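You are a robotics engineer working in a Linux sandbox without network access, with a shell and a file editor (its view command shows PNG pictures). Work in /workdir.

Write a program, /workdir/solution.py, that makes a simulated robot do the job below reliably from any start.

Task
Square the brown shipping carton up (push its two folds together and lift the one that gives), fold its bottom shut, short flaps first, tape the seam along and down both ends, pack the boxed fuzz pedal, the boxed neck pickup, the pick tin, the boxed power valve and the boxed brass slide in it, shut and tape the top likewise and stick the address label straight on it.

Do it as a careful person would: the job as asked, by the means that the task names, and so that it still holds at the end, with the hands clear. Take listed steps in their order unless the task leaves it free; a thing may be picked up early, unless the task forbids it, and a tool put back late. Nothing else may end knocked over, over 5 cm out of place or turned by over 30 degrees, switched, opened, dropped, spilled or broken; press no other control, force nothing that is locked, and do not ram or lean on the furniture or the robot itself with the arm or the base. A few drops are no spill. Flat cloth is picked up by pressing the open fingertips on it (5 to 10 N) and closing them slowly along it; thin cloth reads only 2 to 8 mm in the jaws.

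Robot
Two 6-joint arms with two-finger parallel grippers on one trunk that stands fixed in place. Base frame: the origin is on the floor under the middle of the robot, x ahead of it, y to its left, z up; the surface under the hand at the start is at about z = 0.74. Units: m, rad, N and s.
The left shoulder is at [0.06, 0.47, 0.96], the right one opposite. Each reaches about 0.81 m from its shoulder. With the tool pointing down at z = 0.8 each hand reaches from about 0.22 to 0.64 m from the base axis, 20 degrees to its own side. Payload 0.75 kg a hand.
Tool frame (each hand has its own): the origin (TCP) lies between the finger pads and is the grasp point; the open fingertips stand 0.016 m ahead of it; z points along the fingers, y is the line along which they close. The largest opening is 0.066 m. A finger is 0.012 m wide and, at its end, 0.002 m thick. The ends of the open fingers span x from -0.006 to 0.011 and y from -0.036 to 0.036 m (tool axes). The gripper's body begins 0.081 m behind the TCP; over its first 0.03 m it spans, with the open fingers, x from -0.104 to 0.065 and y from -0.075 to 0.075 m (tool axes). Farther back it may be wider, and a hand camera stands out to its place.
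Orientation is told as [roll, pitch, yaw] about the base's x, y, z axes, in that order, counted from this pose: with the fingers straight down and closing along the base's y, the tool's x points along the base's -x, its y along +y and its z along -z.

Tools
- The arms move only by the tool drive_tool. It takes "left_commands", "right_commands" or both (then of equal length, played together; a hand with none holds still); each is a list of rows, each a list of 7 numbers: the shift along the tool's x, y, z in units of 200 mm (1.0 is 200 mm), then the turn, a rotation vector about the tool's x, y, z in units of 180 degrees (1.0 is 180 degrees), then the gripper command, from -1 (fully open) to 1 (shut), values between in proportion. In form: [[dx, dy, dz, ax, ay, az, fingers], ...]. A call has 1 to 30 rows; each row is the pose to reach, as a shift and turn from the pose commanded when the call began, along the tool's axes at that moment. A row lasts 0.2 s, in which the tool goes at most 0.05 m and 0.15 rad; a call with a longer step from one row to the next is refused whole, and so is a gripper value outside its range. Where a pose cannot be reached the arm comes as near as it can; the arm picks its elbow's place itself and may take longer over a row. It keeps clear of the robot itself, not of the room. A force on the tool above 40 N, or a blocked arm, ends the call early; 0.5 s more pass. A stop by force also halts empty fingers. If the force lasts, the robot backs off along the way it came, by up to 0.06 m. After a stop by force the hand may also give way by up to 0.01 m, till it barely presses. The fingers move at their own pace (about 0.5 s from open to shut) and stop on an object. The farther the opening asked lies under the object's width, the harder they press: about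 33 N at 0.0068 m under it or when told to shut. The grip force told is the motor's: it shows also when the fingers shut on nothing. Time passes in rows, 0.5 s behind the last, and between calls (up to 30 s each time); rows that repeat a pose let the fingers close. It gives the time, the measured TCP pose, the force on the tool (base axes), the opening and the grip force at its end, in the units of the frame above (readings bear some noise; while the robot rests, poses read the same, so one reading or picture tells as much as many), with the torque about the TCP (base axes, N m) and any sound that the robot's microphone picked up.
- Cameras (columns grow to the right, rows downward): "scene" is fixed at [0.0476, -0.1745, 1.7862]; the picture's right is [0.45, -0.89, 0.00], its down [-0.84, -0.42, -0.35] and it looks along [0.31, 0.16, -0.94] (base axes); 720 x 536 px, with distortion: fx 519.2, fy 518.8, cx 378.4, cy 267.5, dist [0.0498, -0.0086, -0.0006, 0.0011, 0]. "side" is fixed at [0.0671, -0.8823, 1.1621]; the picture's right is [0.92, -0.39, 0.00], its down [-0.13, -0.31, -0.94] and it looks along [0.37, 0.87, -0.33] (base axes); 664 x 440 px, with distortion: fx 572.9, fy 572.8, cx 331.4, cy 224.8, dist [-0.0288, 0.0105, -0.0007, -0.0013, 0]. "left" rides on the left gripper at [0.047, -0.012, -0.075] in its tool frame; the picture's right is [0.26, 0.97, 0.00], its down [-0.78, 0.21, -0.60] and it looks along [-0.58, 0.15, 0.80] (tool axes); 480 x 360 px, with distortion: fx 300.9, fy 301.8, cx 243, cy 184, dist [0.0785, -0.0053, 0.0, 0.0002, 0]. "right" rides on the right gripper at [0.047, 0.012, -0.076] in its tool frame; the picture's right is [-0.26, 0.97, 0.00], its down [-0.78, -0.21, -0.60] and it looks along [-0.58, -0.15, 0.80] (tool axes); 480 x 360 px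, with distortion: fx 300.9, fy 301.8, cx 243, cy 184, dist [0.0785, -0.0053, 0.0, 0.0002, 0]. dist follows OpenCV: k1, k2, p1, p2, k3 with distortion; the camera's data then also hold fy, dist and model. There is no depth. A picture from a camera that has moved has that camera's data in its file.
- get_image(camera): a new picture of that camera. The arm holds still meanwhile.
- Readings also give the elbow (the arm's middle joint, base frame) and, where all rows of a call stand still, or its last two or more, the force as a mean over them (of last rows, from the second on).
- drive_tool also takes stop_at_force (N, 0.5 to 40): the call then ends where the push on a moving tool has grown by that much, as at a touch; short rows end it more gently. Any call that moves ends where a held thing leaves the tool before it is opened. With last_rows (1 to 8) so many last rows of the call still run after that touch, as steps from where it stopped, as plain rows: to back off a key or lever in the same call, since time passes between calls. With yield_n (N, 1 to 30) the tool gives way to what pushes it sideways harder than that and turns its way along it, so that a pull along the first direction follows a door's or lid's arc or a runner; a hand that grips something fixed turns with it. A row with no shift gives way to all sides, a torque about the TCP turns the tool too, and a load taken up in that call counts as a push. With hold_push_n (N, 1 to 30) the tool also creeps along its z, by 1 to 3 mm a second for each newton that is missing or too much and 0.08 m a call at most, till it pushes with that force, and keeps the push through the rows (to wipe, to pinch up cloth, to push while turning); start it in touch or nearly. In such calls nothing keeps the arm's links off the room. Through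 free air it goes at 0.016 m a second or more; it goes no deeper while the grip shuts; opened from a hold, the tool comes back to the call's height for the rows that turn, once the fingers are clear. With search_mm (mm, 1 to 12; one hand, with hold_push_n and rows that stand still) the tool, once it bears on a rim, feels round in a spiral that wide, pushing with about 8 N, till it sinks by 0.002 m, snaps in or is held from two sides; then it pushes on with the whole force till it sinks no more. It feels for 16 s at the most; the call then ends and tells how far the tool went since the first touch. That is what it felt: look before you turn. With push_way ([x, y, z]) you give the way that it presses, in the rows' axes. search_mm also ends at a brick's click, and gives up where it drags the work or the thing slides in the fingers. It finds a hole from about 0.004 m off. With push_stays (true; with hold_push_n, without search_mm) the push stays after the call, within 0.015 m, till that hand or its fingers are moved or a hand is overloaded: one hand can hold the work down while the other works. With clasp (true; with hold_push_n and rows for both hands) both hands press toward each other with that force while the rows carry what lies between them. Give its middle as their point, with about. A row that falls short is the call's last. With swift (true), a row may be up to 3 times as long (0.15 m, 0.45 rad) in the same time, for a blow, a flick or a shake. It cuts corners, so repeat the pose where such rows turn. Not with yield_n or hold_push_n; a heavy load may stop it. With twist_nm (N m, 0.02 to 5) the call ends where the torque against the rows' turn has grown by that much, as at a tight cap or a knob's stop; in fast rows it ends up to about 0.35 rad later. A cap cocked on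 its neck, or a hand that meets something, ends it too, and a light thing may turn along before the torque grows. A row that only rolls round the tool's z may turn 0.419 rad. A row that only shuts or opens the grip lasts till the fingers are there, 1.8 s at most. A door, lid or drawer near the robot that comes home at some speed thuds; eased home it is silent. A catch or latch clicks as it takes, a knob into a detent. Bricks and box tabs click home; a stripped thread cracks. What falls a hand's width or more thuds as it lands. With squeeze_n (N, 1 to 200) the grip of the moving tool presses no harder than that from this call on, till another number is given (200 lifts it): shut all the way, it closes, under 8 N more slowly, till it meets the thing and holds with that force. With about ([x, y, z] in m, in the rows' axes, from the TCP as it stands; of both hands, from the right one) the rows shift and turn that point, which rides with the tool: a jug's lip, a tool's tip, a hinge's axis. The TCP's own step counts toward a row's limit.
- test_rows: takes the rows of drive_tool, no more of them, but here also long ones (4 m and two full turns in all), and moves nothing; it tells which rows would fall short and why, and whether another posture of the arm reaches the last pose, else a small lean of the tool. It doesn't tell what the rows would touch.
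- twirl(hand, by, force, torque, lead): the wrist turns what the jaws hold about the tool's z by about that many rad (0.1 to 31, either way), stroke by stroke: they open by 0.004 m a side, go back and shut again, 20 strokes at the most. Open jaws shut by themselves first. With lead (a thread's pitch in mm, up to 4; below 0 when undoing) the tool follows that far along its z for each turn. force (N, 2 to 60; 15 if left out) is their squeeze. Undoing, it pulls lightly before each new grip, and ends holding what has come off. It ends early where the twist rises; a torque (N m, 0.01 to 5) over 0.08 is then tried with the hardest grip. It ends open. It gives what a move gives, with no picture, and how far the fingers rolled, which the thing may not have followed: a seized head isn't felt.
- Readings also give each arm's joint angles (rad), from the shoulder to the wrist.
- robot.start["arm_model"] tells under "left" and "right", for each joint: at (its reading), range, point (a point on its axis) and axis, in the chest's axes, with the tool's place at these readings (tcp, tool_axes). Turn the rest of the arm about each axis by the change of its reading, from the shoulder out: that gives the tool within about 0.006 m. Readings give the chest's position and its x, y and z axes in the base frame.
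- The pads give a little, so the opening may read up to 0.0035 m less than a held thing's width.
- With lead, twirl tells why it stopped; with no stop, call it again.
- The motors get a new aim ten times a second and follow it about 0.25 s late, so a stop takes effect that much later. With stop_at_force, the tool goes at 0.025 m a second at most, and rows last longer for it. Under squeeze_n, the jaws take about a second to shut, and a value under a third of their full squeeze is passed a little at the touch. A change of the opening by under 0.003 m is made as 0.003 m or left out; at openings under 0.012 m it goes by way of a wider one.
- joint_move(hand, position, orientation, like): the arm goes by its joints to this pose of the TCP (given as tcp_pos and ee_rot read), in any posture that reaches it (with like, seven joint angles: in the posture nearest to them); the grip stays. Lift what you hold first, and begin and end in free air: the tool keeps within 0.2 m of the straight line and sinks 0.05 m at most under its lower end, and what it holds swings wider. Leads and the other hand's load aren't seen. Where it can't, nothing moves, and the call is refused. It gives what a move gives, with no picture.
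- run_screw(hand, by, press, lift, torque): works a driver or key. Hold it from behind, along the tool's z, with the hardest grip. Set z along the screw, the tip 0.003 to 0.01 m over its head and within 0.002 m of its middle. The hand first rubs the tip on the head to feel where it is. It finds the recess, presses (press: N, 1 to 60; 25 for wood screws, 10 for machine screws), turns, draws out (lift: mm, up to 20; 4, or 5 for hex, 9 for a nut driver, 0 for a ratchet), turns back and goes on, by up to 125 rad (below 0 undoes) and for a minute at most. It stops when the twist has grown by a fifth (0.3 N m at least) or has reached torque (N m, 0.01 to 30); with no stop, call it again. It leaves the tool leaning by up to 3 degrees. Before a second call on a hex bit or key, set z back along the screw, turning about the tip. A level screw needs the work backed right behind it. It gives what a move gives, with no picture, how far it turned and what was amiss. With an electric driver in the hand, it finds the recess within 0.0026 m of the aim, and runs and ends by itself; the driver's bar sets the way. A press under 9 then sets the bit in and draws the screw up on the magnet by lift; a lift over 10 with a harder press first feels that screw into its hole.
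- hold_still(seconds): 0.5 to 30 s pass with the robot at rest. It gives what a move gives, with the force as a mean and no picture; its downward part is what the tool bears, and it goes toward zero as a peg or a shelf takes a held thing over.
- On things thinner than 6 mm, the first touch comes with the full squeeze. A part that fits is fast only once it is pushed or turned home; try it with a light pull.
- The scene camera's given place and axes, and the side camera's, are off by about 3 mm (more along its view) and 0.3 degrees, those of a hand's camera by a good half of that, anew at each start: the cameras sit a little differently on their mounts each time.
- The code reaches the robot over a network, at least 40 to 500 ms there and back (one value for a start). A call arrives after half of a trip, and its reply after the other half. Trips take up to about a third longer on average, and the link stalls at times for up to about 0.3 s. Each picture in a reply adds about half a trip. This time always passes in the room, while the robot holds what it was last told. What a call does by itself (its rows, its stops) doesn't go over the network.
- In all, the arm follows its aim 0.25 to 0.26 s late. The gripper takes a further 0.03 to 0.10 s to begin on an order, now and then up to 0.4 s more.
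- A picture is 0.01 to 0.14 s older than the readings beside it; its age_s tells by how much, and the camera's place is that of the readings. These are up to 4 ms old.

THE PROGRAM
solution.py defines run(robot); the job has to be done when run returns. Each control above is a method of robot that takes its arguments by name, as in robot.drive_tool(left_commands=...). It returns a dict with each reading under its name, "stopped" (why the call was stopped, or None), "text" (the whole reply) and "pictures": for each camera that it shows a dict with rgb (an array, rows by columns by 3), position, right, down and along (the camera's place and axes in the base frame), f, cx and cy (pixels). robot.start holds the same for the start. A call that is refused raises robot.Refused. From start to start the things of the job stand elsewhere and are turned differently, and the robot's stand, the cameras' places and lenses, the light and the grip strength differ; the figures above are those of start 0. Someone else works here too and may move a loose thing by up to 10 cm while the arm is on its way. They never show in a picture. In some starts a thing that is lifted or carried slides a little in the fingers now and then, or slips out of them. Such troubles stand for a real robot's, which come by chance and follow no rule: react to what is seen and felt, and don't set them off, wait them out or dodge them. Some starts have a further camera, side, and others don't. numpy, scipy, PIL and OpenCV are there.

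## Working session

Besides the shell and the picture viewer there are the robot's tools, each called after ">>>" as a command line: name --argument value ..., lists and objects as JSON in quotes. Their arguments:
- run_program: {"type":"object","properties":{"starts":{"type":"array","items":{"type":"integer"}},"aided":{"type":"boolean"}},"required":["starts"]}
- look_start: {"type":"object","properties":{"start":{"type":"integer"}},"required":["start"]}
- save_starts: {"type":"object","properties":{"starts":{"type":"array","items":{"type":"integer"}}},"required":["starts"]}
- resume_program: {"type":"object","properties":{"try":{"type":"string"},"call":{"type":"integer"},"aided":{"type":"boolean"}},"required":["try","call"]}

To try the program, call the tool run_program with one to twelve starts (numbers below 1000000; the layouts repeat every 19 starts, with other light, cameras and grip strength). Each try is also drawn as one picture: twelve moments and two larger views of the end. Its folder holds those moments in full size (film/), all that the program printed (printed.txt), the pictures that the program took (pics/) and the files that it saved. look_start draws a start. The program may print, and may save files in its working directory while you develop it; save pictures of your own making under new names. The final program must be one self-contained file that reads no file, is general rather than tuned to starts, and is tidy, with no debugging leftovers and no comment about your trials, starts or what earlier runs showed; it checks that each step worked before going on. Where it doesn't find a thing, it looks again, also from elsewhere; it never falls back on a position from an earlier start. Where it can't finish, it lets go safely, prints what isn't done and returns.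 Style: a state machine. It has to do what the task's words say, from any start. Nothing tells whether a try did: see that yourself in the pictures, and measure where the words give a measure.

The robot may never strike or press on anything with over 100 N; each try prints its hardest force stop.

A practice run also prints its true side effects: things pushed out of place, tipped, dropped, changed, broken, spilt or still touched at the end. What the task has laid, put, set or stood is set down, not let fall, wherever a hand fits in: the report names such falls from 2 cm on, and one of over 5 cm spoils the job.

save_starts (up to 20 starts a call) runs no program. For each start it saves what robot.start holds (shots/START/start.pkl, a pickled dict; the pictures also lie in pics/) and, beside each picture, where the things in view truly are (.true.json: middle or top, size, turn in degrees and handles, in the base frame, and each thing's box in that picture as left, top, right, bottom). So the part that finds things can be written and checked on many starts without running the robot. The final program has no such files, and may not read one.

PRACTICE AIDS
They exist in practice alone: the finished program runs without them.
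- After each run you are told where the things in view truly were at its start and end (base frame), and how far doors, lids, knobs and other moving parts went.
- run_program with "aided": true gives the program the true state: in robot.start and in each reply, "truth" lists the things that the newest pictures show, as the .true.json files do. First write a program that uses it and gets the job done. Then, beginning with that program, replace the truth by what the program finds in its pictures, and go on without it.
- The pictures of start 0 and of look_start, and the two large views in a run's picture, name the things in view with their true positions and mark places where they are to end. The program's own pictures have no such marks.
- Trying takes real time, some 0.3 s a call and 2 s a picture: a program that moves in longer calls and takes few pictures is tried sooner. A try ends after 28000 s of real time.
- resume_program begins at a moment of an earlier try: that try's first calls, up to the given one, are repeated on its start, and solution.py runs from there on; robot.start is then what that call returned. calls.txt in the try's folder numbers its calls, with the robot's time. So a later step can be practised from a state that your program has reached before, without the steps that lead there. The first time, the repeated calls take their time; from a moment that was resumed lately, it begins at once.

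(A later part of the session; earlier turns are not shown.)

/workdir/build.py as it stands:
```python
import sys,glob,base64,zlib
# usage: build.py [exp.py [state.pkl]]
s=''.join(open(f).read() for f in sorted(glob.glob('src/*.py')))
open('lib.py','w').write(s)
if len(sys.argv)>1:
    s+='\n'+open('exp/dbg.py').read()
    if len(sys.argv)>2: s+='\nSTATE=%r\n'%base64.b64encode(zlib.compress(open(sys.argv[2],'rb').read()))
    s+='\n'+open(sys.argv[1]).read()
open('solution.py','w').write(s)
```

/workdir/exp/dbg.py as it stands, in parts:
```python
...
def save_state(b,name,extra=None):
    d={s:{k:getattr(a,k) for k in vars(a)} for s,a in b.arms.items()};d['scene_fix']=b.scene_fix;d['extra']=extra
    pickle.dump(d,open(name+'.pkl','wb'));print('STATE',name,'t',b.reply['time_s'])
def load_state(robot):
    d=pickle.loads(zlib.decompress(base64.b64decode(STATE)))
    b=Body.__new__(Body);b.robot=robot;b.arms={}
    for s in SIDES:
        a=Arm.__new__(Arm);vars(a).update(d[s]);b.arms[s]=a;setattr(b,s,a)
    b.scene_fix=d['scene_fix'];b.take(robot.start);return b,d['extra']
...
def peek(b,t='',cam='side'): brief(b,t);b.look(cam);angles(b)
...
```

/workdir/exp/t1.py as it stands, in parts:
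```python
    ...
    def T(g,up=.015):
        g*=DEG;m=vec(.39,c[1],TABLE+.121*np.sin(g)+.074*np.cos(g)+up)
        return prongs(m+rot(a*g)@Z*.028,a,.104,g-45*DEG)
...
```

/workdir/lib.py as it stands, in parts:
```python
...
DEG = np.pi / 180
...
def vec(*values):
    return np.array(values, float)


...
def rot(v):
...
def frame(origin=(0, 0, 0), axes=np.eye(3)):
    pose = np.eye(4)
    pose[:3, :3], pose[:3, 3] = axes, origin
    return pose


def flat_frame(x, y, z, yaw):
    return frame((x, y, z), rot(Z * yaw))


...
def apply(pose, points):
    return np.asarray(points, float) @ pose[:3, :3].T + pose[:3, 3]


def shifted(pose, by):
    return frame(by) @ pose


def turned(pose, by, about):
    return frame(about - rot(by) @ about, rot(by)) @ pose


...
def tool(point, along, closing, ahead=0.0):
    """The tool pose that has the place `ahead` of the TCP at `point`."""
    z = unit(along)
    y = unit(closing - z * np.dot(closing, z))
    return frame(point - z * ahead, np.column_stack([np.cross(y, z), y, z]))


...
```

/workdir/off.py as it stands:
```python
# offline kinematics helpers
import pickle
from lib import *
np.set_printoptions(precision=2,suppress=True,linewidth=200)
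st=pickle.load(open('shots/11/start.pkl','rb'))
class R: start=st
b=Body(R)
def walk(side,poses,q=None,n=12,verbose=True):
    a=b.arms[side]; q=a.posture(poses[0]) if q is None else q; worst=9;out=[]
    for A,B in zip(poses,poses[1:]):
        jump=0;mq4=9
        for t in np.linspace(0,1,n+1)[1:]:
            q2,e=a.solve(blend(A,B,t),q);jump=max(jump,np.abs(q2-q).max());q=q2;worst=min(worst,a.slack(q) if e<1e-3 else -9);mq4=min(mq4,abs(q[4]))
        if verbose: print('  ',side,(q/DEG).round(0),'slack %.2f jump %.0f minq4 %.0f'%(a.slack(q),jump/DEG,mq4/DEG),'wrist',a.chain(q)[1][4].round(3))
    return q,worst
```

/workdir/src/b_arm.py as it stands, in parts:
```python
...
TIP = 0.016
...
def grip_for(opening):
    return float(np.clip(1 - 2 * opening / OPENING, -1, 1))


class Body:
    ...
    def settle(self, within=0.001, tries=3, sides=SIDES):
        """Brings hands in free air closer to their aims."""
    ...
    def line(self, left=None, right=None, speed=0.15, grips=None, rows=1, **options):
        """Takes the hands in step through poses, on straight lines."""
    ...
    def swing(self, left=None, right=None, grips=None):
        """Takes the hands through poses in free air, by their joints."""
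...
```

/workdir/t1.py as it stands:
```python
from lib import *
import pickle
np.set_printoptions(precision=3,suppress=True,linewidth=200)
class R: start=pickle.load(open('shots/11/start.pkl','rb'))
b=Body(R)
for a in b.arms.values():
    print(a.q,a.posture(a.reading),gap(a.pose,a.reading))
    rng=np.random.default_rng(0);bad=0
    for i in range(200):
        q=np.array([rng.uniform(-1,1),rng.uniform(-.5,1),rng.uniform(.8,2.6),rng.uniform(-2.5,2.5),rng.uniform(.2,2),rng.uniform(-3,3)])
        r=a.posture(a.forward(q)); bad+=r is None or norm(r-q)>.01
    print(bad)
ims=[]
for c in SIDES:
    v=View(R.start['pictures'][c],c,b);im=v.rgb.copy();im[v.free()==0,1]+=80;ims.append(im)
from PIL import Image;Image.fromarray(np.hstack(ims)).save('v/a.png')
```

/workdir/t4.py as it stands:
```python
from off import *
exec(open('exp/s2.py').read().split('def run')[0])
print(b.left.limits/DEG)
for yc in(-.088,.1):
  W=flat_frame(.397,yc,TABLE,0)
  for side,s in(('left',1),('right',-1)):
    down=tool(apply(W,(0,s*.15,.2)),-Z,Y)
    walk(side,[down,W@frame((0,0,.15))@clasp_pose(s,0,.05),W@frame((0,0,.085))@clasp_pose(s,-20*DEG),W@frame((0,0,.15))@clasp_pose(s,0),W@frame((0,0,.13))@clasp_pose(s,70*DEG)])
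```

>>> resume_program --try "030_start11" --call 40 --aided true

```text
start 11: the program ran to its end; ended at 62 s after 22 calls; force stops 0; side effects: none; picture: runs/035_start11/film.png
truly, at the start (base frame, m): brown shipping carton middle [0.384, 0.023, 0.742], turned -85.0 degrees; boxed fuzz pedal middle [0.515, 0.307, 0.768], turned -88.0 degrees; brown shipping carton inside top [0.339, 0.019, 0.813], turned -85.0 degrees; boxed neck pickup middle [0.432, 0.312, 0.759], turned -93.0 degrees; pick tin middle [0.35, 0.322, 0.754], turned -85.0 degrees; boxed power valve middle [0.495, 0.209, 0.762], turned 1.0 degrees; boxed brass slide middle [0.365, 0.22, 0.759], turned -4.0 degrees; address label middle [0.362, -0.45, 0.815], turned -90.0 degrees; brown shipping carton back bottom flap middle [0.309, -0.124, 0.751], turned to 0.0 degrees (shut 90.0, open 0.0); order tray middle [0.43, 0.272, 0.746], turned -90.0 degrees; brown shipping carton right bottom flap middle [0.316, -0.153, 0.744], turned to -0.0 degrees (shut 90.0, open 0.0); brown shipping carton front bottom flap middle [0.298, 0.016, 0.742], turned to 0.0 degrees (shut 90.0, open 0.0); brown shipping carton back wall middle [0.395, -0.117, 0.751], turned to 178.0 degrees (shut 90.0, open 0.0); brown shipping carton left bottom flap middle [0.299, 0.046, 0.748], turned to 0.0 degrees (shut 90.0, open 0.0); brown shipping carton left wall middle [0.381, 0.053, 0.748], turned to 2.0 degrees (shut 90.0, open 0.0); brown shipping carton left top flap middle [0.463, 0.06, 0.748], turned to 0.0 degrees (shut 90.0, open 0.0)
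truly, at the end (base frame, m): brown shipping carton middle [0.312, -0.07, 0.861], turned -86.0 degrees; boxed fuzz pedal middle [0.515, 0.307, 0.768], turned -88.0 degrees; brown shipping carton inside top [0.383, -0.065, 0.906], turned -86.0 degrees; boxed neck pickup middle [0.432, 0.312, 0.759], turned -93.0 degrees; pick tin middle [0.35, 0.322, 0.754], turned -85.0 degrees; boxed power valve middle [0.495, 0.209, 0.762], turned 1.0 degrees; boxed brass slide middle [0.365, 0.22, 0.759], turned -4.0 degrees; address label middle [0.362, -0.45, 0.815], turned -90.0 degrees; brown shipping carton right wall middle [0.391, -0.17, 0.861], turned to 86.8 degrees (shut 90.0, open 0.0); brown shipping carton left wall middle [0.376, 0.033, 0.861], turned to 86.8 degrees (shut 90.0, open 0.0); brown shipping carton right bottom flap middle [0.391, -0.17, 0.944], turned to -0.0 degrees (shut 90.0, open 0.0); brown shipping carton left bottom flap middle [0.376, 0.033, 0.944], turned to -0.0 degrees (shut 90.0, open 0.0); brown shipping carton right top flap middle [0.391, -0.17, 0.779], turned to -0.0 degrees (shut 90.0, open 0.0); brown shipping carton left top flap middle [0.376, 0.033, 0.779], turned to 0.0 degrees (shut 90.0, open 0.0); red tape gun middle [0.457, -0.294, 0.769], turned 3.0 degrees; brown shipping carton back wall middle [0.456, -0.067, 0.861], turned to 93.2 degrees (shut 90.0, open 0.0)
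truly, parts that move: brown shipping carton back bottom flap turns from 90 (shut) to 0 (open) degrees: 0 at the start, 0 to 0 on the way, 0 at the end; brown shipping carton right bottom flap turns from 90 (shut) to 0 (open) degrees: -0 at the start, -0 to -0 on the way, -0 at the end; brown shipping carton front bottom flap turns from 90 (shut) to 0 (open) degrees: 0 at the start, 0 to 0 on the way, 0 at the end; brown shipping carton back wall turns from 90 (shut) to 0 (open) degrees: 178 at the start, 91.7 to 178 on the way, 93.2 at the end; brown shipping carton left bottom flap turns from 90 (shut) to 0 (open) degrees: 0 at the start, 0 to 0 on the way, -0 at the end; brown shipping carton left wall turns from 90 (shut) to 0 (open) degrees: 2 at the start, 2 to 88.3 on the way, 86.8 at the end; brown shipping carton left top flap turns from 90 (shut) to 0 (open) degrees: 0 at the start, 0 to 0 on the way, 0 at the end; brown shipping carton right wall turns from 90 (shut) to 0 (open) degrees: 79.1 at the start, 79.1 to 88.3 on the way, 86.8 at the end
flipped t 47.0   
     left tip [0.39  0.131 1.044] lag [ 2.7 -0.1 -1.7] F [ 0.5 -1.5  1.5] gap 0.0656 q [ 0.45  0.03  2.16 -1.38 -0.93  0.07]
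     right tip [ 0.408 -0.27   1.043] lag [-1.1 -0.9 -0.5] F [-0.1  0.   2.5] gap 0.0659 q [-0.03  0.04  2.16 -1.64 -1.37  0.17]
pre t 51.3   | l tip [0.395 0.056 0.841] F [ 1.9 -2.6 -2.6] | r tip [ 0.404 -0.196  0.841] F [-0.1 -1.2 -3.6]
     backW=101 leftW=79 rightW=79 | ([0.399, -0.051, 0.742], -88.0, 0)
touch t 52.8   | l tip [0.397 0.036 0.844] F [-3.   5.2  4. ] | r tip [ 0.407 -0.179  0.844] F [-1.7 -4.4  2.5]
     backW=100 leftW=80 rightW=80 | ([0.402, -0.052, 0.742], -87.0, 0)
clasp t 54.1   | l tip [0.396 0.034 0.844] F [-3.8  7.9  3.9] | r tip [ 0.408 -0.177  0.844] F [-1.5 -6.   3.2]
     backW=95 leftW=85 rightW=85 | ([0.402, -0.061, 0.742], -87.0, 0)
(0,) t 55.0   | l tip [0.385 0.033 0.854] F [ 2.7  2.3 -4.9] | r tip [ 0.394 -0.174  0.857] F [ 3.4 -3.7 -4.7]
     backW=92 leftW=88 rightW=88 | ([0.39, -0.066, 0.753], -87.0, 1)
(15, 30, 45) t 57.2   | l tip [0.403 0.035 0.912] F [-3.5  6.3 -0.1] | r tip [ 0.411 -0.173  0.912] F [-4.5 -4.2  0.9]
     backW=92 leftW=88 rightW=88 | ([0.338, -0.068, 0.834], -87.0, 42)
(60, 75, 90) t 59.4   | l tip [0.412 0.034 0.877] F [-3.4  5.9  1.5] | r tip [ 0.421 -0.174  0.877] F [-2.8 -4.8  1.9]
     backW=92 leftW=88 rightW=88 | ([0.31, -0.07, 0.86], -86.0, 83)
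down t 60.7   | l tip [0.413 0.034 0.862] F [-3.8  6.   4.9] | r tip [ 0.423 -0.174  0.86 ] F [-4.3 -4.6  4. ]
     backW=93 leftW=87 rightW=87 | ([0.313, -0.07, 0.861], -86.0, 90)
released t 62.0   | l tip [0.414 0.066 0.858] F [ 3.9 -1.7 -3. ] | r tip [ 0.423 -0.205  0.858] F [ 3.9  1.5 -3.5]
     backW=93 leftW=87 rightW=87 | ([0.312, -0.07, 0.861], -86.0, 90)
STATE t1 t 62.0
 t 62.0   | l tip [0.414 0.066 0.858] F [ 3.9 -1.7 -3. ] | r tip [ 0.423 -0.205  0.858] F [ 3.9  1.5 -3.5]
     backW=93 leftW=87 rightW=87 | ([0.312, -0.07, 0.861], -86.0, 90)
```

```bash
cd /workdir && cp runs/035_start11/t1.pkl . && tail -3 runs/035_start11/calls.txt | cut -c1-150; head -2 runs/035_start11/calls.txt | cut -c1-200
```

```text
60 62.0 s drive_tool
61 62.0 s get_image
62 62.1 s get_image
1 2.1 s drive_tool
2 3.5 s drive_tool
```

```bash
cd /workdir && cat > exp/t2.py <<'E'
def on_flap(hinge,inward,phi,r,lean,lift=0):
    out=-inward*np.cos(phi)+Z*np.sin(phi);up=inward*np.sin(phi)+Z*np.cos(phi)
    P=tool(vec(0,0,0),inward*np.sin(lean)-Z*np.cos(lean),np.cross(inward,Z),TIP)
    if P[2,0]>0: P=P@frame(axes=rot(Z*np.pi))
    return shifted(P,hinge+up*r+out*(.002+lift+.006*abs(out@P[:3,0])))
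def run(robot):
    b,e=load_state(robot)
    a=rot(Z*4*DEG)@Y;c=vec(.384,-.068,.908)
    def F(phi,lift=0,r=.05,lean=42): return [on_flap(c+s*a*.102,-s*a,phi*DEG,r,lean*DEG,lift) for s in(1,-1)]
    def go(*P,**k): return b.line([p[0] for p in P],[p[1] for p in P],**k)
    go(F(0,.03),grips=dict(left=1,right=1),free=True);b.settle()
    for ps in((0,15,30),(45,60,75),(90,),(105,),(122,)):
        if go(*[F(p,lean=42 if p<100 else 38) for p in ps],speed=.08): break
        peek(b,ps)
    go(F(90,.005),F(60,.02),F(30,.04),speed=.1,free=True);peek(b,'off');save_state(b,'t2');peek(b,'','scene')
E
python3 build.py exp/t2.py t1.pkl && python3 dry.py
```

```text
dry ok: 12 s, 10 calls
```

>>> resume_program --try "035_start11" --call 62 --aided true

```text
start 11: the program ran to its end; ended at 74 s after 16 calls; force stops 0; side effects: none; picture: runs/036_start11/film.png
truly, at the start (base frame, m): brown shipping carton middle [0.384, 0.023, 0.742], turned -85.0 degrees; boxed fuzz pedal middle [0.515, 0.307, 0.768], turned -88.0 degrees; brown shipping carton inside top [0.339, 0.019, 0.813], turned -85.0 degrees; boxed neck pickup middle [0.432, 0.312, 0.759], turned -93.0 degrees; pick tin middle [0.35, 0.322, 0.754], turned -85.0 degrees; boxed power valve middle [0.495, 0.209, 0.762], turned 1.0 degrees; boxed brass slide middle [0.365, 0.22, 0.759], turned -4.0 degrees; address label middle [0.362, -0.45, 0.815], turned -90.0 degrees; brown shipping carton back bottom flap middle [0.309, -0.124, 0.751], turned to 0.0 degrees (shut 90.0, open 0.0); order tray middle [0.43, 0.272, 0.746], turned -90.0 degrees; brown shipping carton right bottom flap middle [0.316, -0.153, 0.744], turned to -0.0 degrees (shut 90.0, open 0.0); brown shipping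 carton front bottom flap middle [0.298, 0.016, 0.742], turned to 0.0 degrees (shut 90.0, open 0.0); brown shipping carton back wall middle [0.395, -0.117, 0.751], turned to 178.0 degrees (shut 90.0, open 0.0); brown shipping carton left bottom flap middle [0.299, 0.046, 0.748], turned to 0.0 degrees (shut 90.0, open 0.0); brown shipping carton left wall middle [0.381, 0.053, 0.748], turned to 2.0 degrees (shut 90.0, open 0.0); brown shipping carton left top flap middle [0.463, 0.06, 0.748], turned to 0.0 degrees (shut 90.0, open 0.0)
truly, at the end (base frame, m): brown shipping carton middle [0.312, -0.07, 0.861], turned -85.0 degrees; boxed fuzz pedal middle [0.515, 0.307, 0.768], turned -88.0 degrees; brown shipping carton inside top [0.383, -0.064, 0.906], turned -85.0 degrees; boxed neck pickup middle [0.432, 0.312, 0.759], turned -93.0 degrees; pick tin middle [0.35, 0.322, 0.754], turned -85.0 degrees; boxed power valve middle [0.495, 0.209, 0.762], turned 1.0 degrees; boxed brass slide middle [0.365, 0.22, 0.759], turned -4.0 degrees; address label middle [0.362, -0.45, 0.815], turned -90.0 degrees; brown shipping carton right bottom flap middle [0.391, -0.14, 0.93], turned to 52.6 degrees (shut 90.0, open 0.0); brown shipping carton left bottom flap middle [0.376, 0.006, 0.93], turned to 52.4 degrees (shut 90.0, open 0.0); brown shipping carton right wall middle [0.393, -0.169, 0.861], turned to 87.2 degrees (shut 90.0, open 0.0); brown shipping carton left wall middle [0.374, 0.034, 0.861], turned to 87.2 degrees (shut 90.0, open 0.0); brown shipping carton back bottom flap middle [0.456, -0.064, 0.948], turned to -1.4 degrees (shut 90.0, open 0.0); brown shipping carton front bottom flap middle [0.312, -0.07, 0.948], turned to 0.7 degrees (shut 90.0, open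 0.0); brown shipping carton back wall middle [0.455, -0.064, 0.861], turned to 92.8 degrees (shut 90.0, open 0.0); brown shipping carton left top flap middle [0.374, 0.034, 0.779], turned to 0.0 degrees (shut 90.0, open 0.0)
truly, parts that move: brown shipping carton back bottom flap turns from 90 (shut) to 0 (open) degrees: 0 at the start, -2.7 to 0 on the way, -1.4 at the end; brown shipping carton right bottom flap turns from 90 (shut) to 0 (open) degrees: -0 at the start, -0 to 100.7 on the way, 52.6 at the end; brown shipping carton front bottom flap turns from 90 (shut) to 0 (open) degrees: 0 at the start, -3 to 0.7 on the way, 0.7 at the end; brown shipping carton back wall turns from 90 (shut) to 0 (open) degrees: 178 at the start, 91.7 to 178 on the way, 92.8 at the end; brown shipping carton left bottom flap turns from 90 (shut) to 0 (open) degrees: 0 at the start, 0 to 100.5 on the way, 52.4 at the end; brown shipping carton left wall turns from 90 (shut) to 0 (open) degrees: 2 at the start, 2 to 88.3 on the way, 87.2 at the end; brown shipping carton left top flap turns from 90 (shut) to 0 (open) degrees: 0 at the start, 0 to 0 on the way, 0 at the end; brown shipping carton right wall turns from 90 (shut) to 0 (open) degrees: 79.1 at the start, 79.1 to 88.3 on the way, 87.2 at the end
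(0, 15, 30) t 67.4   | l tip [0.389 0.021 0.952] F [-2.8  8.2  0.9] | r tip [ 0.397 -0.157  0.951] F [-4.5 -7.6  0.9]
     backW=95 leftB=18 leftW=85 rightB=18 rightW=85 | ([0.312, -0.066, 0.861], -85.0, 90)
(45, 60, 75) t 68.7   | l tip [ 0.393 -0.006  0.93 ] F [-3.4  9.   7.4] | r tip [ 0.399 -0.132  0.931] F [ 0.6 -5.5  7.3]
     backB=-3 backW=94 frontB=-3 leftB=63 leftW=86 rightB=61 rightW=86 | ([0.313, -0.068, 0.861], -85.0, 90)
(90,) t 69.9   | l tip [ 0.396 -0.01   0.92 ] F [1.4 5.5 7.7] | r tip [ 0.399 -0.128  0.921] F [ 0.3 -6.9  9.4]
     backB=-2 backW=93 frontB=-2 leftB=79 leftW=87 rightB=80 rightW=87 | ([0.315, -0.07, 0.861], -85.0, 90)
(105,) t 70.8   | l tip [ 0.383 -0.018  0.907] F [-3.6  2.9  3.4] | r tip [ 0.388 -0.117  0.907] F [-3.5 -1.5  3.2]
     backB=-1 backW=93 frontB=-2 leftB=98 leftW=87 rightB=99 rightW=87 | ([0.311, -0.07, 0.861], -85.0, 90)
(122,) t 71.8   | l tip [ 0.385 -0.019  0.905] F [ 1.6 -2.5 14.1] | r tip [ 0.392 -0.117  0.905] F [ 1.1  0.8 17.3]
     backB=-1 backW=93 frontB=1 leftB=100 leftW=87 rightB=101 rightW=87 | ([0.312, -0.07, 0.861], -85.0, 90)
off t 73.7   | l tip [0.378 0.047 0.973] F [ 3.2 -4.3  0.5] | r tip [ 0.392 -0.182  0.973] F [ 4.3  1.7 -0.3]
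     backB=-1 backW=93 frontB=1 leftB=52 leftW=87 rightB=53 rightW=87 | ([0.312, -0.07, 0.861], -85.0, 90)
STATE t2 t 73.7
 t 73.7   | l tip [0.378 0.047 0.973] F [ 3.2 -4.3  0.5] | r tip [ 0.392 -0.182  0.973] F [ 4.3  1.7 -0.3]
     backB=-1 backW=93 frontB=1 leftB=52 leftW=87 rightB=53 rightW=87 | ([0.312, -0.07, 0.861], -85.0, 90)
```

```bash
cd /workdir
cat > exp/t3.py <<'E'
def hand(along,roll=0):
    P=tool(vec(0,0,0),along,np.cross(along,Z),TIP)
    if P[2,0]>0: P=P@frame(axes=rot(Z*np.pi))
    return turned(P,along*roll,vec(0,0,0))
def touching(P,point,normal,finger=0,g=0):
    mid=vec(0,finger*(g/2+.001),TIP);half=vec(.006,.001 if finger else .002,0)
    return shifted(P,point-apply(P,mid)+normal*(np.abs(normal@P[:3,:3])@half))
def run(robot):
    b,e=load_state(robot)
    S=flat_frame(.384,-.068,.908,4*DEG);f,a=S[:3,0],S[:3,1]
    def al(s,lean=42): return -s*a*np.sin(lean*DEG)-Z*np.cos(lean*DEG)
    def short(s,phi,x,lift=0,r=.05,rho=None):
        phi*=DEG;n=s*a*np.cos(phi)+Z*np.sin(phi);p=apply(S,(x,s*.102,0))+r*(-s*a*np.sin(phi)+Z*np.cos(phi))+n*(.002+lift)
        if rho is None: return touching(hand(al(s)),p,n)
        P=hand(al(s),rho*DEG);return touching(P,p,n,np.sign(P[:3,1]@f),.066)
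    def long(k,phi,y,r,lift=0):
        phi*=DEG;n=k*f*np.cos(phi)+Z*np.sin(phi);return apply(S,(k*.072,y,.004))+r*(-k*f*np.sin(phi)+Z*np.cos(phi))+n*(.002+lift),n
    def F(phi,lift=0): return short(1,phi,-.03,lift),short(-1,phi,-.03,lift,rho=30)
    def go(*P,**k): return b.line([p[0] for p in P],[p[1] for p in P],**k)
    go(F(0,.05),grips=dict(left=1,right=-1),free=True);b.settle();print(F(0)[1])
    for ps in((0,15,30),(45,60,75),(90,98)):
        if go(*[F(p) for p in ps],speed=.08): return
        peek(b,ps)
    b.line(short(1,90,-.03),short(-1,100,-.03,rho=30),rows=3,pushes=dict(right=-Z*6))
    b.line(left=short(1,90,.03),speed=.08);peek(b,'slid')
    b.line(short(1,100,.03),short(-1,92,-.03,rho=40),rows=3,pushes=dict(left=-Z*7));peek(b,'swap')
    for x,rho in((-.01,50),(.015,45),(.03,25),(.04,5)):
        b.line(right=short(-1,92,x,rho=rho),speed=.08);peek(b,x)
    R=hand(al(-1,30));p,n=long(-1,90,-.07,.045)
    b.line(right=touching(R,p,n),grips=dict(right=1),rows=6);b.line(right=b.right.aim,rows=2,pushes=dict(right=-Z*6));peek(b,'A held')
    save_state(b,'t3a')
    L=hand(al(1,35))
    def B(phi,lift=0,r=.05,y=.075): return touching(L,*long(1,phi,y,r,lift))
    b.line(left=[shifted(b.left.aim,Z*.02+a*.03),shifted(B(0,-.04,y=.14),Z*0),B(0,.025,y=.14),B(0,.02)],free=True);peek(b,'behind')
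    b.line(left=[B(p) for p in(0,20,40)],speed=.08);peek(b,'B40')
    b.line(left=[B(p,r=.045) for p in(60,75,90)],speed=.08);b.line(left=b.left.aim,rows=2,pushes=dict(left=-Z*6));peek(b,'B90')
    save_state(b,'t3');peek(b,'','scene')
E
python3 build.py exp/t3.py t1.pkl && python3 dry.py
```

```text
dry ok: 28 s, 20 calls
```

>>> resume_program --try "035_start11" --call 62 --aided true

```text
start 11: the program ran to its end; ended at 90 s after 34 calls; force stops 0; side effects: mo carton left is still touched; mo carton left bottom is still touched; mo carton front bottom is still touched; mo carton right bottom is still touched; picture: runs/037_start11/film.png
truly, at the start (base frame, m): brown shipping carton middle [0.384, 0.023, 0.742], turned -85.0 degrees; boxed fuzz pedal middle [0.515, 0.307, 0.768], turned -88.0 degrees; brown shipping carton inside top [0.339, 0.019, 0.813], turned -85.0 degrees; boxed neck pickup middle [0.432, 0.312, 0.759], turned -93.0 degrees; pick tin middle [0.35, 0.322, 0.754], turned -85.0 degrees; boxed power valve middle [0.495, 0.209, 0.762], turned 1.0 degrees; boxed brass slide middle [0.365, 0.22, 0.759], turned -4.0 degrees; address label middle [0.362, -0.45, 0.815], turned -90.0 degrees; brown shipping carton back bottom flap middle [0.309, -0.124, 0.751], turned to 0.0 degrees (shut 90.0, open 0.0); order tray middle [0.43, 0.272, 0.746], turned -90.0 degrees; brown shipping carton right bottom flap middle [0.316, -0.153, 0.744], turned to -0.0 degrees (shut 90.0, open 0.0); brown shipping carton front bottom flap middle [0.298, 0.016, 0.742], turned to 0.0 degrees (shut 90.0, open 0.0); brown shipping carton back wall middle [0.395, -0.117, 0.751], turned to 178.0 degrees (shut 90.0, open 0.0); brown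 shipping carton left bottom flap middle [0.299, 0.046, 0.748], turned to 0.0 degrees (shut 90.0, open 0.0); brown shipping carton left wall middle [0.381, 0.053, 0.748], turned to 2.0 degrees (shut 90.0, open 0.0); brown shipping carton left top flap middle [0.463, 0.06, 0.748], turned to 0.0 degrees (shut 90.0, open 0.0)
truly, at the end (base frame, m): brown shipping carton middle [0.356, -0.084, 0.861], turned -86.0 degrees; boxed fuzz pedal middle [0.515, 0.307, 0.768], turned -88.0 degrees; brown shipping carton inside top [0.428, -0.08, 0.906], turned -86.0 degrees; boxed neck pickup middle [0.432, 0.312, 0.759], turned -93.0 degrees; pick tin middle [0.35, 0.322, 0.754], turned -85.0 degrees; boxed power valve middle [0.495, 0.209, 0.762], turned 1.0 degrees; boxed brass slide middle [0.365, 0.22, 0.759], turned -4.0 degrees; address label middle [0.362, -0.45, 0.815], turned -90.0 degrees; brown shipping carton left bottom flap middle [0.422, -0.017, 0.91], turned to 87.8 degrees (shut 90.0, open 0.0); brown shipping carton front bottom flap middle [0.356, -0.084, 0.948], turned to -0.5 degrees (shut 90.0, open 0.0); brown shipping carton left wall middle [0.422, 0.019, 0.862], turned to 87.2 degrees (shut 90.0, open 0.0); brown shipping carton right bottom flap middle [0.434, -0.15, 0.918], turned to 74.8 degrees (shut 90.0, open 0.0); brown shipping carton right wall middle [0.435, -0.184, 0.862], turned to 87.2 degrees (shut 90.0, open 0.0); brown shipping carton back bottom flap middle [0.501, -0.081, 0.948], turned to -1.3 degrees (shut 90.0, open 0.0); brown shipping carton left top flap middle [0.422, 0.019, 0.779], turned to 0.0 degrees (shut 90.0, open 0.0); brown shipping carton back wall middle [0.5, -0.082, 0.862], turned to 92.8 degrees (shut 90.0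, open 0.0)
truly, parts that move: brown shipping carton back bottom flap turns from 90 (shut) to 0 (open) degrees: 0 at the start, -1.5 to 0 on the way, -1.3 at the end; brown shipping carton right bottom flap turns from 90 (shut) to 0 (open) degrees: -0 at the start, -0 to 107.3 on the way, 74.8 at the end; brown shipping carton front bottom flap turns from 90 (shut) to 0 (open) degrees: 0 at the start, -1.5 to 0 on the way, -0.5 at the end; brown shipping carton back wall turns from 90 (shut) to 0 (open) degrees: 178 at the start, 87.3 to 178 on the way, 92.8 at the end; brown shipping carton left bottom flap turns from 90 (shut) to 0 (open) degrees: 0 at the start, 0 to 128.5 on the way, 87.8 at the end; brown shipping carton left wall turns from 90 (shut) to 0 (open) degrees: 2 at the start, 2 to 92.6 on the way, 87.2 at the end; brown shipping carton left top flap turns from 90 (shut) to 0 (open) degrees: 0 at the start, 0 to 0 on the way, 0 at the end; brown shipping carton right wall turns from 90 (shut) to 0 (open) degrees: 86.8 at the start, 86.3 to 92.6 on the way, 87.2 at the end
 leftW=87 rightB=94 rightW=87 | ([0.312, -0.069, 0.861], -86.0, 90)
slid t 73.7   | l tip [ 0.403 -0.021  0.918] F [-6.8  4.   2.3] | r tip [ 0.325 -0.112  0.911] F [-0.4  1.2  4.4]
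     backB=-2 backW=87 frontB=-1 leftB=84 leftW=93 rightB=107 rightW=93 | ([0.337, -0.069, 0.861], -98.0, 90)
swap t 75.0   | l tip [ 0.406 -0.017  0.897] F [ 0.1 -3.4  5.8] | r tip [ 0.33  -0.106  0.927] F [-0.2  0.4 -1.3]
     backB=-2 backW=88 frontB=-1 leftB=116 leftW=92 rightB=90 rightW=92 | ([0.338, -0.069, 0.861], -98.0, 90)
-0.01 t 76.2   | l tip [ 0.406 -0.016  0.896] F [ 0.2 -1.   5.3] | r tip [ 0.352 -0.102  0.929] F [-4.6 -3.2  1. ]
     backB=-2 backW=93 frontB=-1 leftB=116 leftW=87 rightB=91 rightW=87 | ([0.346, -0.068, 0.861], -93.0, 90)
0.015 t 77.3   | l tip [ 0.406 -0.016  0.893] F [ 0.8 -1.5  4.2] | r tip [ 0.373 -0.1    0.929] F [-6.  -1.4  1.7]
     backB=-2 backW=93 frontB=-1 leftB=116 leftW=87 rightB=91 rightW=87 | ([0.36, -0.068, 0.861], -85.0, 90)
0.03 t 79.0   | l tip [ 0.406 -0.015  0.893] F [ 0.4 -1.5  3.9] | r tip [ 0.381 -0.104  0.923] F [-4.9 -0.9  2.2]
     backB=-1 backW=93 frontB=-1 leftB=115 leftW=87 rightB=90 rightW=87 | ([0.37, -0.067, 0.861], -82.0, 90)
0.04 t 80.7   | l tip [ 0.406 -0.015  0.892] F [-0.5 -1.8  3.2] | r tip [ 0.391 -0.113  0.918] F [-2.5 -0.2  2.4]
     backB=-1 backW=93 frontB=-1 leftB=115 leftW=87 rightB=88 rightW=87 | ([0.376, -0.066, 0.861], -80.0, 90)
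A held t 83.5   | l tip [ 0.404 -0.017  0.892] F [-0.9 -3.1  4.5] | r tip [ 0.359 -0.137  0.916] F [4.5 3.4 2.8]
     backB=-1 backW=91 leftB=128 leftW=89 rightB=79 rightW=89 | ([0.358, -0.083, 0.861], -87.0, 90)
STATE t3a t 83.5
behind t 86.0   | l tip [0.47  0.01  0.958] F [-6.5  5.1 -1.6] | r tip [ 0.359 -0.137  0.915] F [2.9 3.9 3. ]
     backB=-1 backW=93 frontT=4 leftB=88 leftW=87 rightB=75 rightW=87 | ([0.358, -0.084, 0.861], -87.0, 89)
B40 t 87.5   | l tip [0.425 0.011 0.955] F [ 4.7 -4.4  0.9] | r tip [ 0.359 -0.138  0.915] F [3.2 2.8 3.1]
     backB=-1 backW=93 frontT=4 leftB=88 leftW=87 rightB=75 rightW=87 | ([0.357, -0.084, 0.861], -87.0, 89)
B90 t 89.8   | l tip [0.408 0.01  0.911] F [ 1.9 -0.9  5.9] | r tip [ 0.358 -0.138  0.915] F [3.5 4.1 2.3]
     backB=-1 backW=93 leftB=88 leftW=87 rightB=75 rightW=87 | ([0.357, -0.084, 0.861], -86.0, 90)
STATE t3 t 89.8
 t 89.8   | l tip [0.408 0.01  0.911] F [ 1.9 -0.9  5.9] | r tip [ 0.358 -0.138  0.915] F [3.5 4.1 2.3]
     backB=-1 backW=93 leftB=88 leftW=87 rightB=75 rightW=87 | ([0.356, -0.084, 0.861], -86.0, 90)
```

```bash
cd /workdir
cat > exp/k.py <<'E'
def leaning(toward,lean,closing):
    return tool(vec(0,0,0),-Z*np.cos(lean)-toward*np.sin(lean),closing,TIP)
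def touching(P,point,normal,g=0):
    half=vec(.006,.002+g/2,0)
    return shifted(P,point-apply(P,Z*TIP)+normal*(np.abs(normal@P[:3,:3])@half))
def on_flap(P,hinge,out,phi,r,lift=0):
    n=out*np.cos(phi)+Z*np.sin(phi)
    return touching(P,hinge+r*(Z*np.cos(phi)-out*np.sin(phi))+n*(.002+lift),n)
def both(b,*P,**k): return b.line([p[0] for p in P],[p[1] for p in P],**k)
E
cat exp/k.py - > exp/t4.py <<'E'
def run(robot):
    b,e=load_state(robot)
    S=flat_frame(.384,-.068,.912,4*DEG);f,a=S[:3,0],S[:3,1]
    def F(phi,lift=0,r=.04): return [on_flap(leaning(s*a,27*DEG,a),apply(S,(0,s*.102,-.004)),s*a,phi*DEG,r,lift) for s in(1,-1)]
    b.line(shifted(b.left.aim,Z*.15+a*.05),shifted(b.right.aim,Z*.15-a*.05),free=True)
    b.swing(*[shifted(p,Z*.05) for p in F(0,.08)],grips=dict(left=1,right=1))
    both(b,F(0,.03),free=True);b.settle()
    for ps in((0,15,30),(45,60,75),(90,105,120),(135,)):
        if both(b,*[F(p) for p in ps],speed=.08): return
        peek(b,ps)
    both(b,F(135),rows=3,pushes=dict(left=(a-Z)*2.5,right=(-a-Z)*2.5));peek(b,'push')
    both(b,F(110,.005),F(80,.01),F(45,.03),speed=.1,free=True);peek(b,'off')
    def G(phi,lift=0,y=.012,r=.05,up=0): return [shifted(on_flap(leaning(s*a,38*DEG,a),apply(S,(s*.072,s*y,0)),s*f,phi*DEG,r,lift),Z*up) for s in(1,-1)]
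    both(b,G(0,-.05,.1,up=.045),G(0,.025,.03,up=.045),G(0,.025),free=True);b.settle();peek(b,'pre')
    for ps in((0,15,30),(45,60,75,90)):
        if both(b,*[G(p) for p in ps],speed=.08): return
        peek(b,ps)
    both(b,G(90),rows=3,pushes=dict(left=-Z*5,right=-Z*5));peek(b,'push')
    both(b,G(60,.01),G(40,.03),speed=.1,free=True);peek(b,'off');save_state(b,'t4a')
    def D(yaw,z): return [touching(leaning(s*Y,25*DEG,Y),apply(S@flat_frame(0,0,0,yaw*DEG),(s*.04,s*.07,z)),Z) for s in(1,-1)]
    press=dict(left=-Z*5,right=-Z*5)
    both(b,D(0,.06),free=True);both(b,D(0,.002),speed=.06);both(b,D(0,.002),rows=2,pushes=press);peek(b,'diag')
    both(b,*[D(t,.002) for t in np.linspace(0,66,7)],speed=.08,pushes=press);peek(b,'yawed')
    both(b,D(66,.07),speed=.08,free=True);peek(b,'off');save_state(b,'t4');peek(b,'','scene')
E
python3 build.py exp/t4.py t1.pkl && python3 dry.py
```

```text
  File "solution.py", line 586, in run
    both(b,G(0,-.05,.1,up=.045),G(0,.025,.03,up=.045),G(0,.025),free=True);b.settle();peek(b,'pre')
    ~~~~^^^^^^^^^^^^^^^^^^^^^^^^^^^^^^^^^^^^^^^^^^^^^^^^^^^^^^^^^^^^^^^^^^
  File "solution.py", line 572, in both
    def both(b,*P,**k): return b.line([p[0] for p in P],[p[1] for p in P],**k)
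                               ~~~~~~^^^^^^^^^^^^^^^^^^^^^^^^^^^^^^^^^^^^^^^^^
  File "solution.py", line 305, in line
    raise Trouble(f"the {side} hand cannot reach along its way")
Trouble: the left hand cannot reach along its way

{'left': array([49., 22., 80., 16., 58., 40.]), 'right': array([32., 10., 99., 27., 61., 17.])}call 2 left near singular: q4 0 jump 19 [41.  8. 92. 19. 62. 32.]
call 2 right near singular: q4 3 jump 8 [ 20.   2. 100.  28.  71.   8.]
```

```bash
cd /workdir && sed -i 's/apply(S,(s\*.072,s\*y,0)),s\*f,phi/apply(S,(-s*.072,s*y,0)),-s*f,phi/' exp/t4.py && python3 build.py exp/t4.py t1.pkl && python3 dry.py
```

```text
dry ok: 39 s, 25 callscall 2 left near singular: q4 0 jump 19 [41.  8. 92. 19. 62. 32.]
call 2 right near singular: q4 3 jump 8 [ 20.   2. 100.  28.  71.   8.]
```

>>> resume_program --try "035_start11" --call 62 --aided true

```text
start 11: the program ran to its end; ended at 100 s after 39 calls; force stops 1, the hardest at 41 N; side effects: mo carton front bottom is still touched; picture: runs/038_start11/film.png
truly, at the start (base frame, m): brown shipping carton middle [0.384, 0.023, 0.742], turned -85.0 degrees; boxed fuzz pedal middle [0.515, 0.307, 0.768], turned -88.0 degrees; brown shipping carton inside top [0.339, 0.019, 0.813], turned -85.0 degrees; boxed neck pickup middle [0.432, 0.312, 0.759], turned -93.0 degrees; pick tin middle [0.35, 0.322, 0.754], turned -85.0 degrees; boxed power valve middle [0.495, 0.209, 0.762], turned 1.0 degrees; boxed brass slide middle [0.365, 0.22, 0.759], turned -4.0 degrees; address label middle [0.362, -0.45, 0.815], turned -90.0 degrees; brown shipping carton back bottom flap middle [0.309, -0.124, 0.751], turned to 0.0 degrees (shut 90.0, open 0.0); order tray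 middle [0.43, 0.272, 0.746], turned -90.0 degrees; brown shipping carton right bottom flap middle [0.316, -0.153, 0.744], turned to -0.0 degrees (shut 90.0, open 0.0); brown shipping carton front bottom flap middle [0.298, 0.016, 0.742], turned to 0.0 degrees (shut 90.0, open 0.0); brown shipping carton back wall middle [0.395, -0.117, 0.751], turned to 178.0 degrees (shut 90.0, open 0.0); brown shipping carton left bottom flap middle [0.299, 0.046, 0.748], turned to 0.0 degrees (shut 90.0, open 0.0); brown shipping carton left wall middle [0.381, 0.053, 0.748], turned to 2.0 degrees (shut 90.0, open 0.0); brown shipping carton left top flap middle [0.463, 0.06, 0.748], turned to 0.0 degrees (shut 90.0, open 0.0)
truly, at the end (base frame, m): brown shipping carton middle [0.361, 0.018, 0.877], turned -160.0 degrees; boxed fuzz pedal middle [0.515, 0.307, 0.768], turned -88.0 degrees; brown shipping carton inside top [0.387, -0.054, 0.914], turned -160.0 degrees; boxed neck pickup middle [0.432, 0.312, 0.759], turned -93.0 degrees; pick tin middle [0.35, 0.322, 0.754], turned -85.0 degrees; boxed power valve middle [0.495, 0.209, 0.762], turned 1.0 degrees; boxed brass slide middle [0.365, 0.22, 0.759], turned -4.0 degrees; address label middle [0.362, -0.45, 0.815], turned -90.0 degrees; brown shipping carton front bottom flap middle [0.363, 0.008, 0.963], turned to 1.1 degrees (shut 90.0, open 0.0); brown shipping carton back bottom flap middle [0.406, -0.126, 0.948], turned to 1.2 degrees (shut 90.0, open 0.0); brown shipping carton right bottom flap middle [0.32, -0.081, 0.928], turned to 67.6 degrees (shut 90.0, open 0.0); brown shipping carton left bottom flap middle [0.449, -0.031, 0.933], turned to 63.5 degrees (shut 90.0, open 0.0); brown shipping carton back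 wall middle [0.405, -0.118, 0.862], turned to 92.6 degrees (shut 90.0, open 0.0); brown shipping carton right wall middle [0.287, -0.086, 0.868], turned to 87.4 degrees (shut 90.0, open 0.0); brown shipping carton left wall middle [0.478, -0.015, 0.871], turned to 87.4 degrees (shut 90.0, open 0.0); brown shipping carton front top flap middle [0.359, 0.027, 0.791], turned to -0.9 degrees (shut 90.0, open 0.0)
truly, parts that move: brown shipping carton back bottom flap turns from 90 (shut) to 0 (open) degrees: 0 at the start, 0 to 6.5 on the way, 1.2 at the end; brown shipping carton right bottom flap turns from 90 (shut) to 0 (open) degrees: -0 at the start, -0 to 129.2 on the way, 67.6 at the end; brown shipping carton front bottom flap turns from 90 (shut) to 0 (open) degrees: 0 at the start, 0 to 7.3 on the way, 1.1 at the end; brown shipping carton back wall turns from 90 (shut) to 0 (open) degrees: 178 at the start, 89.7 to 178 on the way, 92.6 at the end; brown shipping carton left bottom flap turns from 90 (shut) to 0 (open) degrees: 0 at the start, 0 to 120.7 on the way, 63.5 at the end; brown shipping carton left wall turns from 90 (shut) to 0 (open) degrees: 2 at the start, 2 to 90.3 on the way, 87.4 at the end; brown shipping carton left top flap turns from 90 (shut) to 0 (open) degrees: 0 at the start, 0 to 0 on the way, 0 at the end; brown shipping carton right wall turns from 90 (shut) to 0 (open) degrees: 86.8 at the start, 86.8 to 90.3 on the way, 87.4 at the end
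9] F [ 4.2 -5.4 -0.2] | r tip [ 0.39  -0.165  0.958] F [ 4.1  3.2 -1.2]
     backW=93 leftB=64 leftW=87 rightB=68 rightW=87 | ([0.313, -0.07, 0.861], -86.0, 90)
pre t 85.4   | l tip [ 0.279 -0.062  0.962] F [-1.9  4.6 -1.1] | r tip [ 0.489 -0.072  0.962] F [-5.1 -2.9 -1.7]
     backT=1 backW=93 leftB=64 leftW=87 rightB=68 rightW=87 | ([0.313, -0.07, 0.861], -86.0, 90)
(0, 15, 30) t 86.9   | l tip [ 0.309 -0.069  0.964] F [-11.    9.8   3.2] | r tip [ 0.46  -0.093  0.963] F [14.5  1.5  1.8]
     backB=6 backT=1 backW=90 frontB=7 leftB=64 leftW=90 rightB=68 rightW=90 | ([0.31, -0.072, 0.861], -95.0, 90)
(45, 60, 75, 90) t 88.5   | l tip [ 0.317 -0.084  0.956] F [-19.9  13.4  25.6] | r tip [ 0.469 -0.111  0.959] F [23.4 -7.8 30.8]
     backB=6 backW=90 frontB=7 frontT=-1 leftB=64 leftW=90 rightB=68 rightW=90 | ([0.319, -0.078, 0.861], -101.0, 90)
  ! 89.8 stopped in row 3 (right hand) : the force on the tool passed its limit at 41 N (the readings are from after the stop); the commanded pose is now the measured one
push t 89.8 stopped in row 3 (right hand): the force on the tool passed its limit   | l tip [ 0.318 -0.084  0.956] F [-1.2  0.3  0.8] | r tip [ 0.47  -0.113  0.959] F [-0.6 -0.2 -1.2]
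     backB=6 backW=90 frontB=7 frontT=-1 leftB=64 leftW=90 rightB=68 rightW=90 | ([0.321, -0.078, 0.861], -102.0, 90)
off t 91.5   | l tip [ 0.311 -0.061  0.971] F [ 2.5 -5.1 -0.5] | r tip [ 0.46  -0.084  0.968] F [-3.5 -4.  -0.9]
     backB=5 backW=90 frontB=5 leftB=64 leftW=90 rightB=68 rightW=90 | ([0.309, -0.055, 0.873], -100.0, 91)
STATE t4a t 91.5
diag t 95.7   | l tip [0.422 0.008 0.904] F [-0.5  0.6  0.6] | r tip [ 0.343 -0.139  0.911] F [-0.1  0.6  1.5]
     backB=1 backW=92 frontB=1 frontT=-1 leftB=64 leftW=88 rightB=68 rightW=88 | ([0.422, -0.003, 0.861], 150.0, 90)
yawed t 97.7   | l tip [ 0.335 -0.003  0.905] F [ 3.4 -2.5  0.8] | r tip [ 0.434 -0.135  0.907] F [-5.  -5.   0.1]
     backB=2 backW=92 frontB=2 frontT=-1 leftB=64 leftW=88 rightB=68 rightW=88 | ([0.367, 0.003, 0.861], -165.0, 90)
off t 99.3   | l tip [ 0.334 -0.007  0.984] F [ 0.2  0.2 -2.3] | r tip [ 0.436 -0.132  0.982] F [ 0.8 -0.1 -3.1]
     backB=1 backW=93 frontB=1 frontT=-1 leftB=64 leftW=87 rightB=68 rightW=87 | ([0.361, 0.017, 0.877], -160.0, 96)
STATE t4 t 99.3
 t 99.3   | l tip [ 0.334 -0.007  0.984] F [ 0.2  0.2 -2.3] | r tip [ 0.436 -0.132  0.982] F [ 0.8 -0.1 -3.1]
     backB=1 backW=93 frontB=1 frontT=-1 leftB=64 leftW=87 rightB=68 rightW=87 | ([0.361, 0.018, 0.877], -160.0, 96)
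```

```bash
cd /workdir
cat exp/k.py - > exp/t5.py <<'E'
def run(robot):
    b,e=load_state(robot)
    S=flat_frame(.384,-.068,.912,4*DEG);f,a=S[:3,0],S[:3,1]
    def F(phi,lift=0,r=.045): return [on_flap(leaning(s*a,30*DEG,a),apply(S,(.01,s*.102,-.004)),s*a,phi*DEG,r,lift) for s in(1,-1)]
    b.line(shifted(b.left.aim,Z*.15+a*.05),shifted(b.right.aim,Z*.15-a*.05),free=True)
    b.swing(*[shifted(p,Z*.05) for p in F(0,.08)],grips=dict(left=1,right=1))
    both(b,F(0,.03),free=True);b.settle()
    if both(b,*[F(p) for p in range(0,121,15)],speed=.08): return
    peek(b,'120')
    b.line(F(100)[0],[F(90,.005)[1],F(50,.02)[1]],speed=.1,free=False)
    H=apply(S,(-.072,-.066,0))
    def R(z,psi=0,back=0):
        P=touching(leaning(-a,35*DEG,f),H+Z*z,Z);return turned(P@frame((0,0,-back)),a*psi*DEG,H)
    b.line(right=[shifted(b.right.aim,-a*.05+Z*.04),shifted(R(.06),-a*.07)],grips=dict(right=grip_for(.035)),free=True)
    b.line(right=R(.055),speed=.08,free=True);b.settle(sides=['right']);peek(b,'astride')
    b.line(right=R(.01),speed=.06);b.line(right=R(-.004),speed=.04,grips=dict(right=grip_for(.018)));peek(b,'down')
    b.line(right=[R(-.004,p) for p in(10,20,30,40,47)],speed=.08);peek(b,'tilted')
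    b.line(right=R(.003,45),rows=3,grips=dict(right=1));peek(b,'pinched');save_state(b,'t5a')
    L=turned(leaning(a,35*DEG,a),-a*8*DEG,vec(0,0,0))
    def B(phi,lift=0,r=.05,y=.07): return on_flap(L,apply(S,(.072,y,0)),f,phi*DEG,r,lift)
    b.line(left=[shifted(b.left.aim,Z*.02+a*.03),B(0,-.05,.04,.135),B(0,.02,.04,.135),B(0,.02)],free=True);peek(b,'behind')
    b.line(left=[B(p,r=.05 if p<50 else .045) for p in range(0,91,15)],speed=.08);b.line(left=b.left.aim,rows=2,pushes=dict(left=-Z*6));peek(b,'B90')
    b.line(right=R(.003,40),rows=3,grips=dict(right=grip_for(.025)));b.line(right=R(.003,35,.075),speed=.08,free=True);peek(b,'out')
    def A(phi,lift=0,r=.05,y=-.07): return on_flap(leaning(-a,35*DEG,a),apply(S,(-.072,y,0)),-f,phi*DEG,r,lift)
    b.line(right=[A(20,-.02,.06,-.15),A(15,.025,.05,-.14),A(15,.02)],grips=dict(right=1),free=True);peek(b,'near')
    b.line(right=[A(p,r=.05 if p<50 else .045) for p in range(15,91,15)],speed=.08);b.line(right=b.right.aim,rows=2,pushes=dict(right=-Z*6));peek(b,'A90')
    save_state(b,'t5b')
    def D(yaw,z): return [touching(leaning(s*a,30*DEG,a),apply(S@flat_frame(0,0,0,yaw*DEG),(s*.027,s*.07,z)),Z) for s in(1,-1)]
    press=dict(left=-Z*6,right=-Z*6)
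    both(b,*[D(t,.002) for t in np.linspace(0,66,7)],speed=.08,pushes=press);peek(b,'yawed')
    both(b,D(66,.07),speed=.08,free=True);peek(b,'off');save_state(b,'t5');peek(b,'','scene')
E
python3 build.py exp/t5.py t1.pkl && python3 dry.py
```

```text
dry ok: 52 s, 27 callscall 2 left near singular: q4 0 jump 15 [39.  8. 92. 23. 61. 29.]
call 2 right near singular: q4 0 jump 26 [18.  3. 99. 31. 72.  5.]
```

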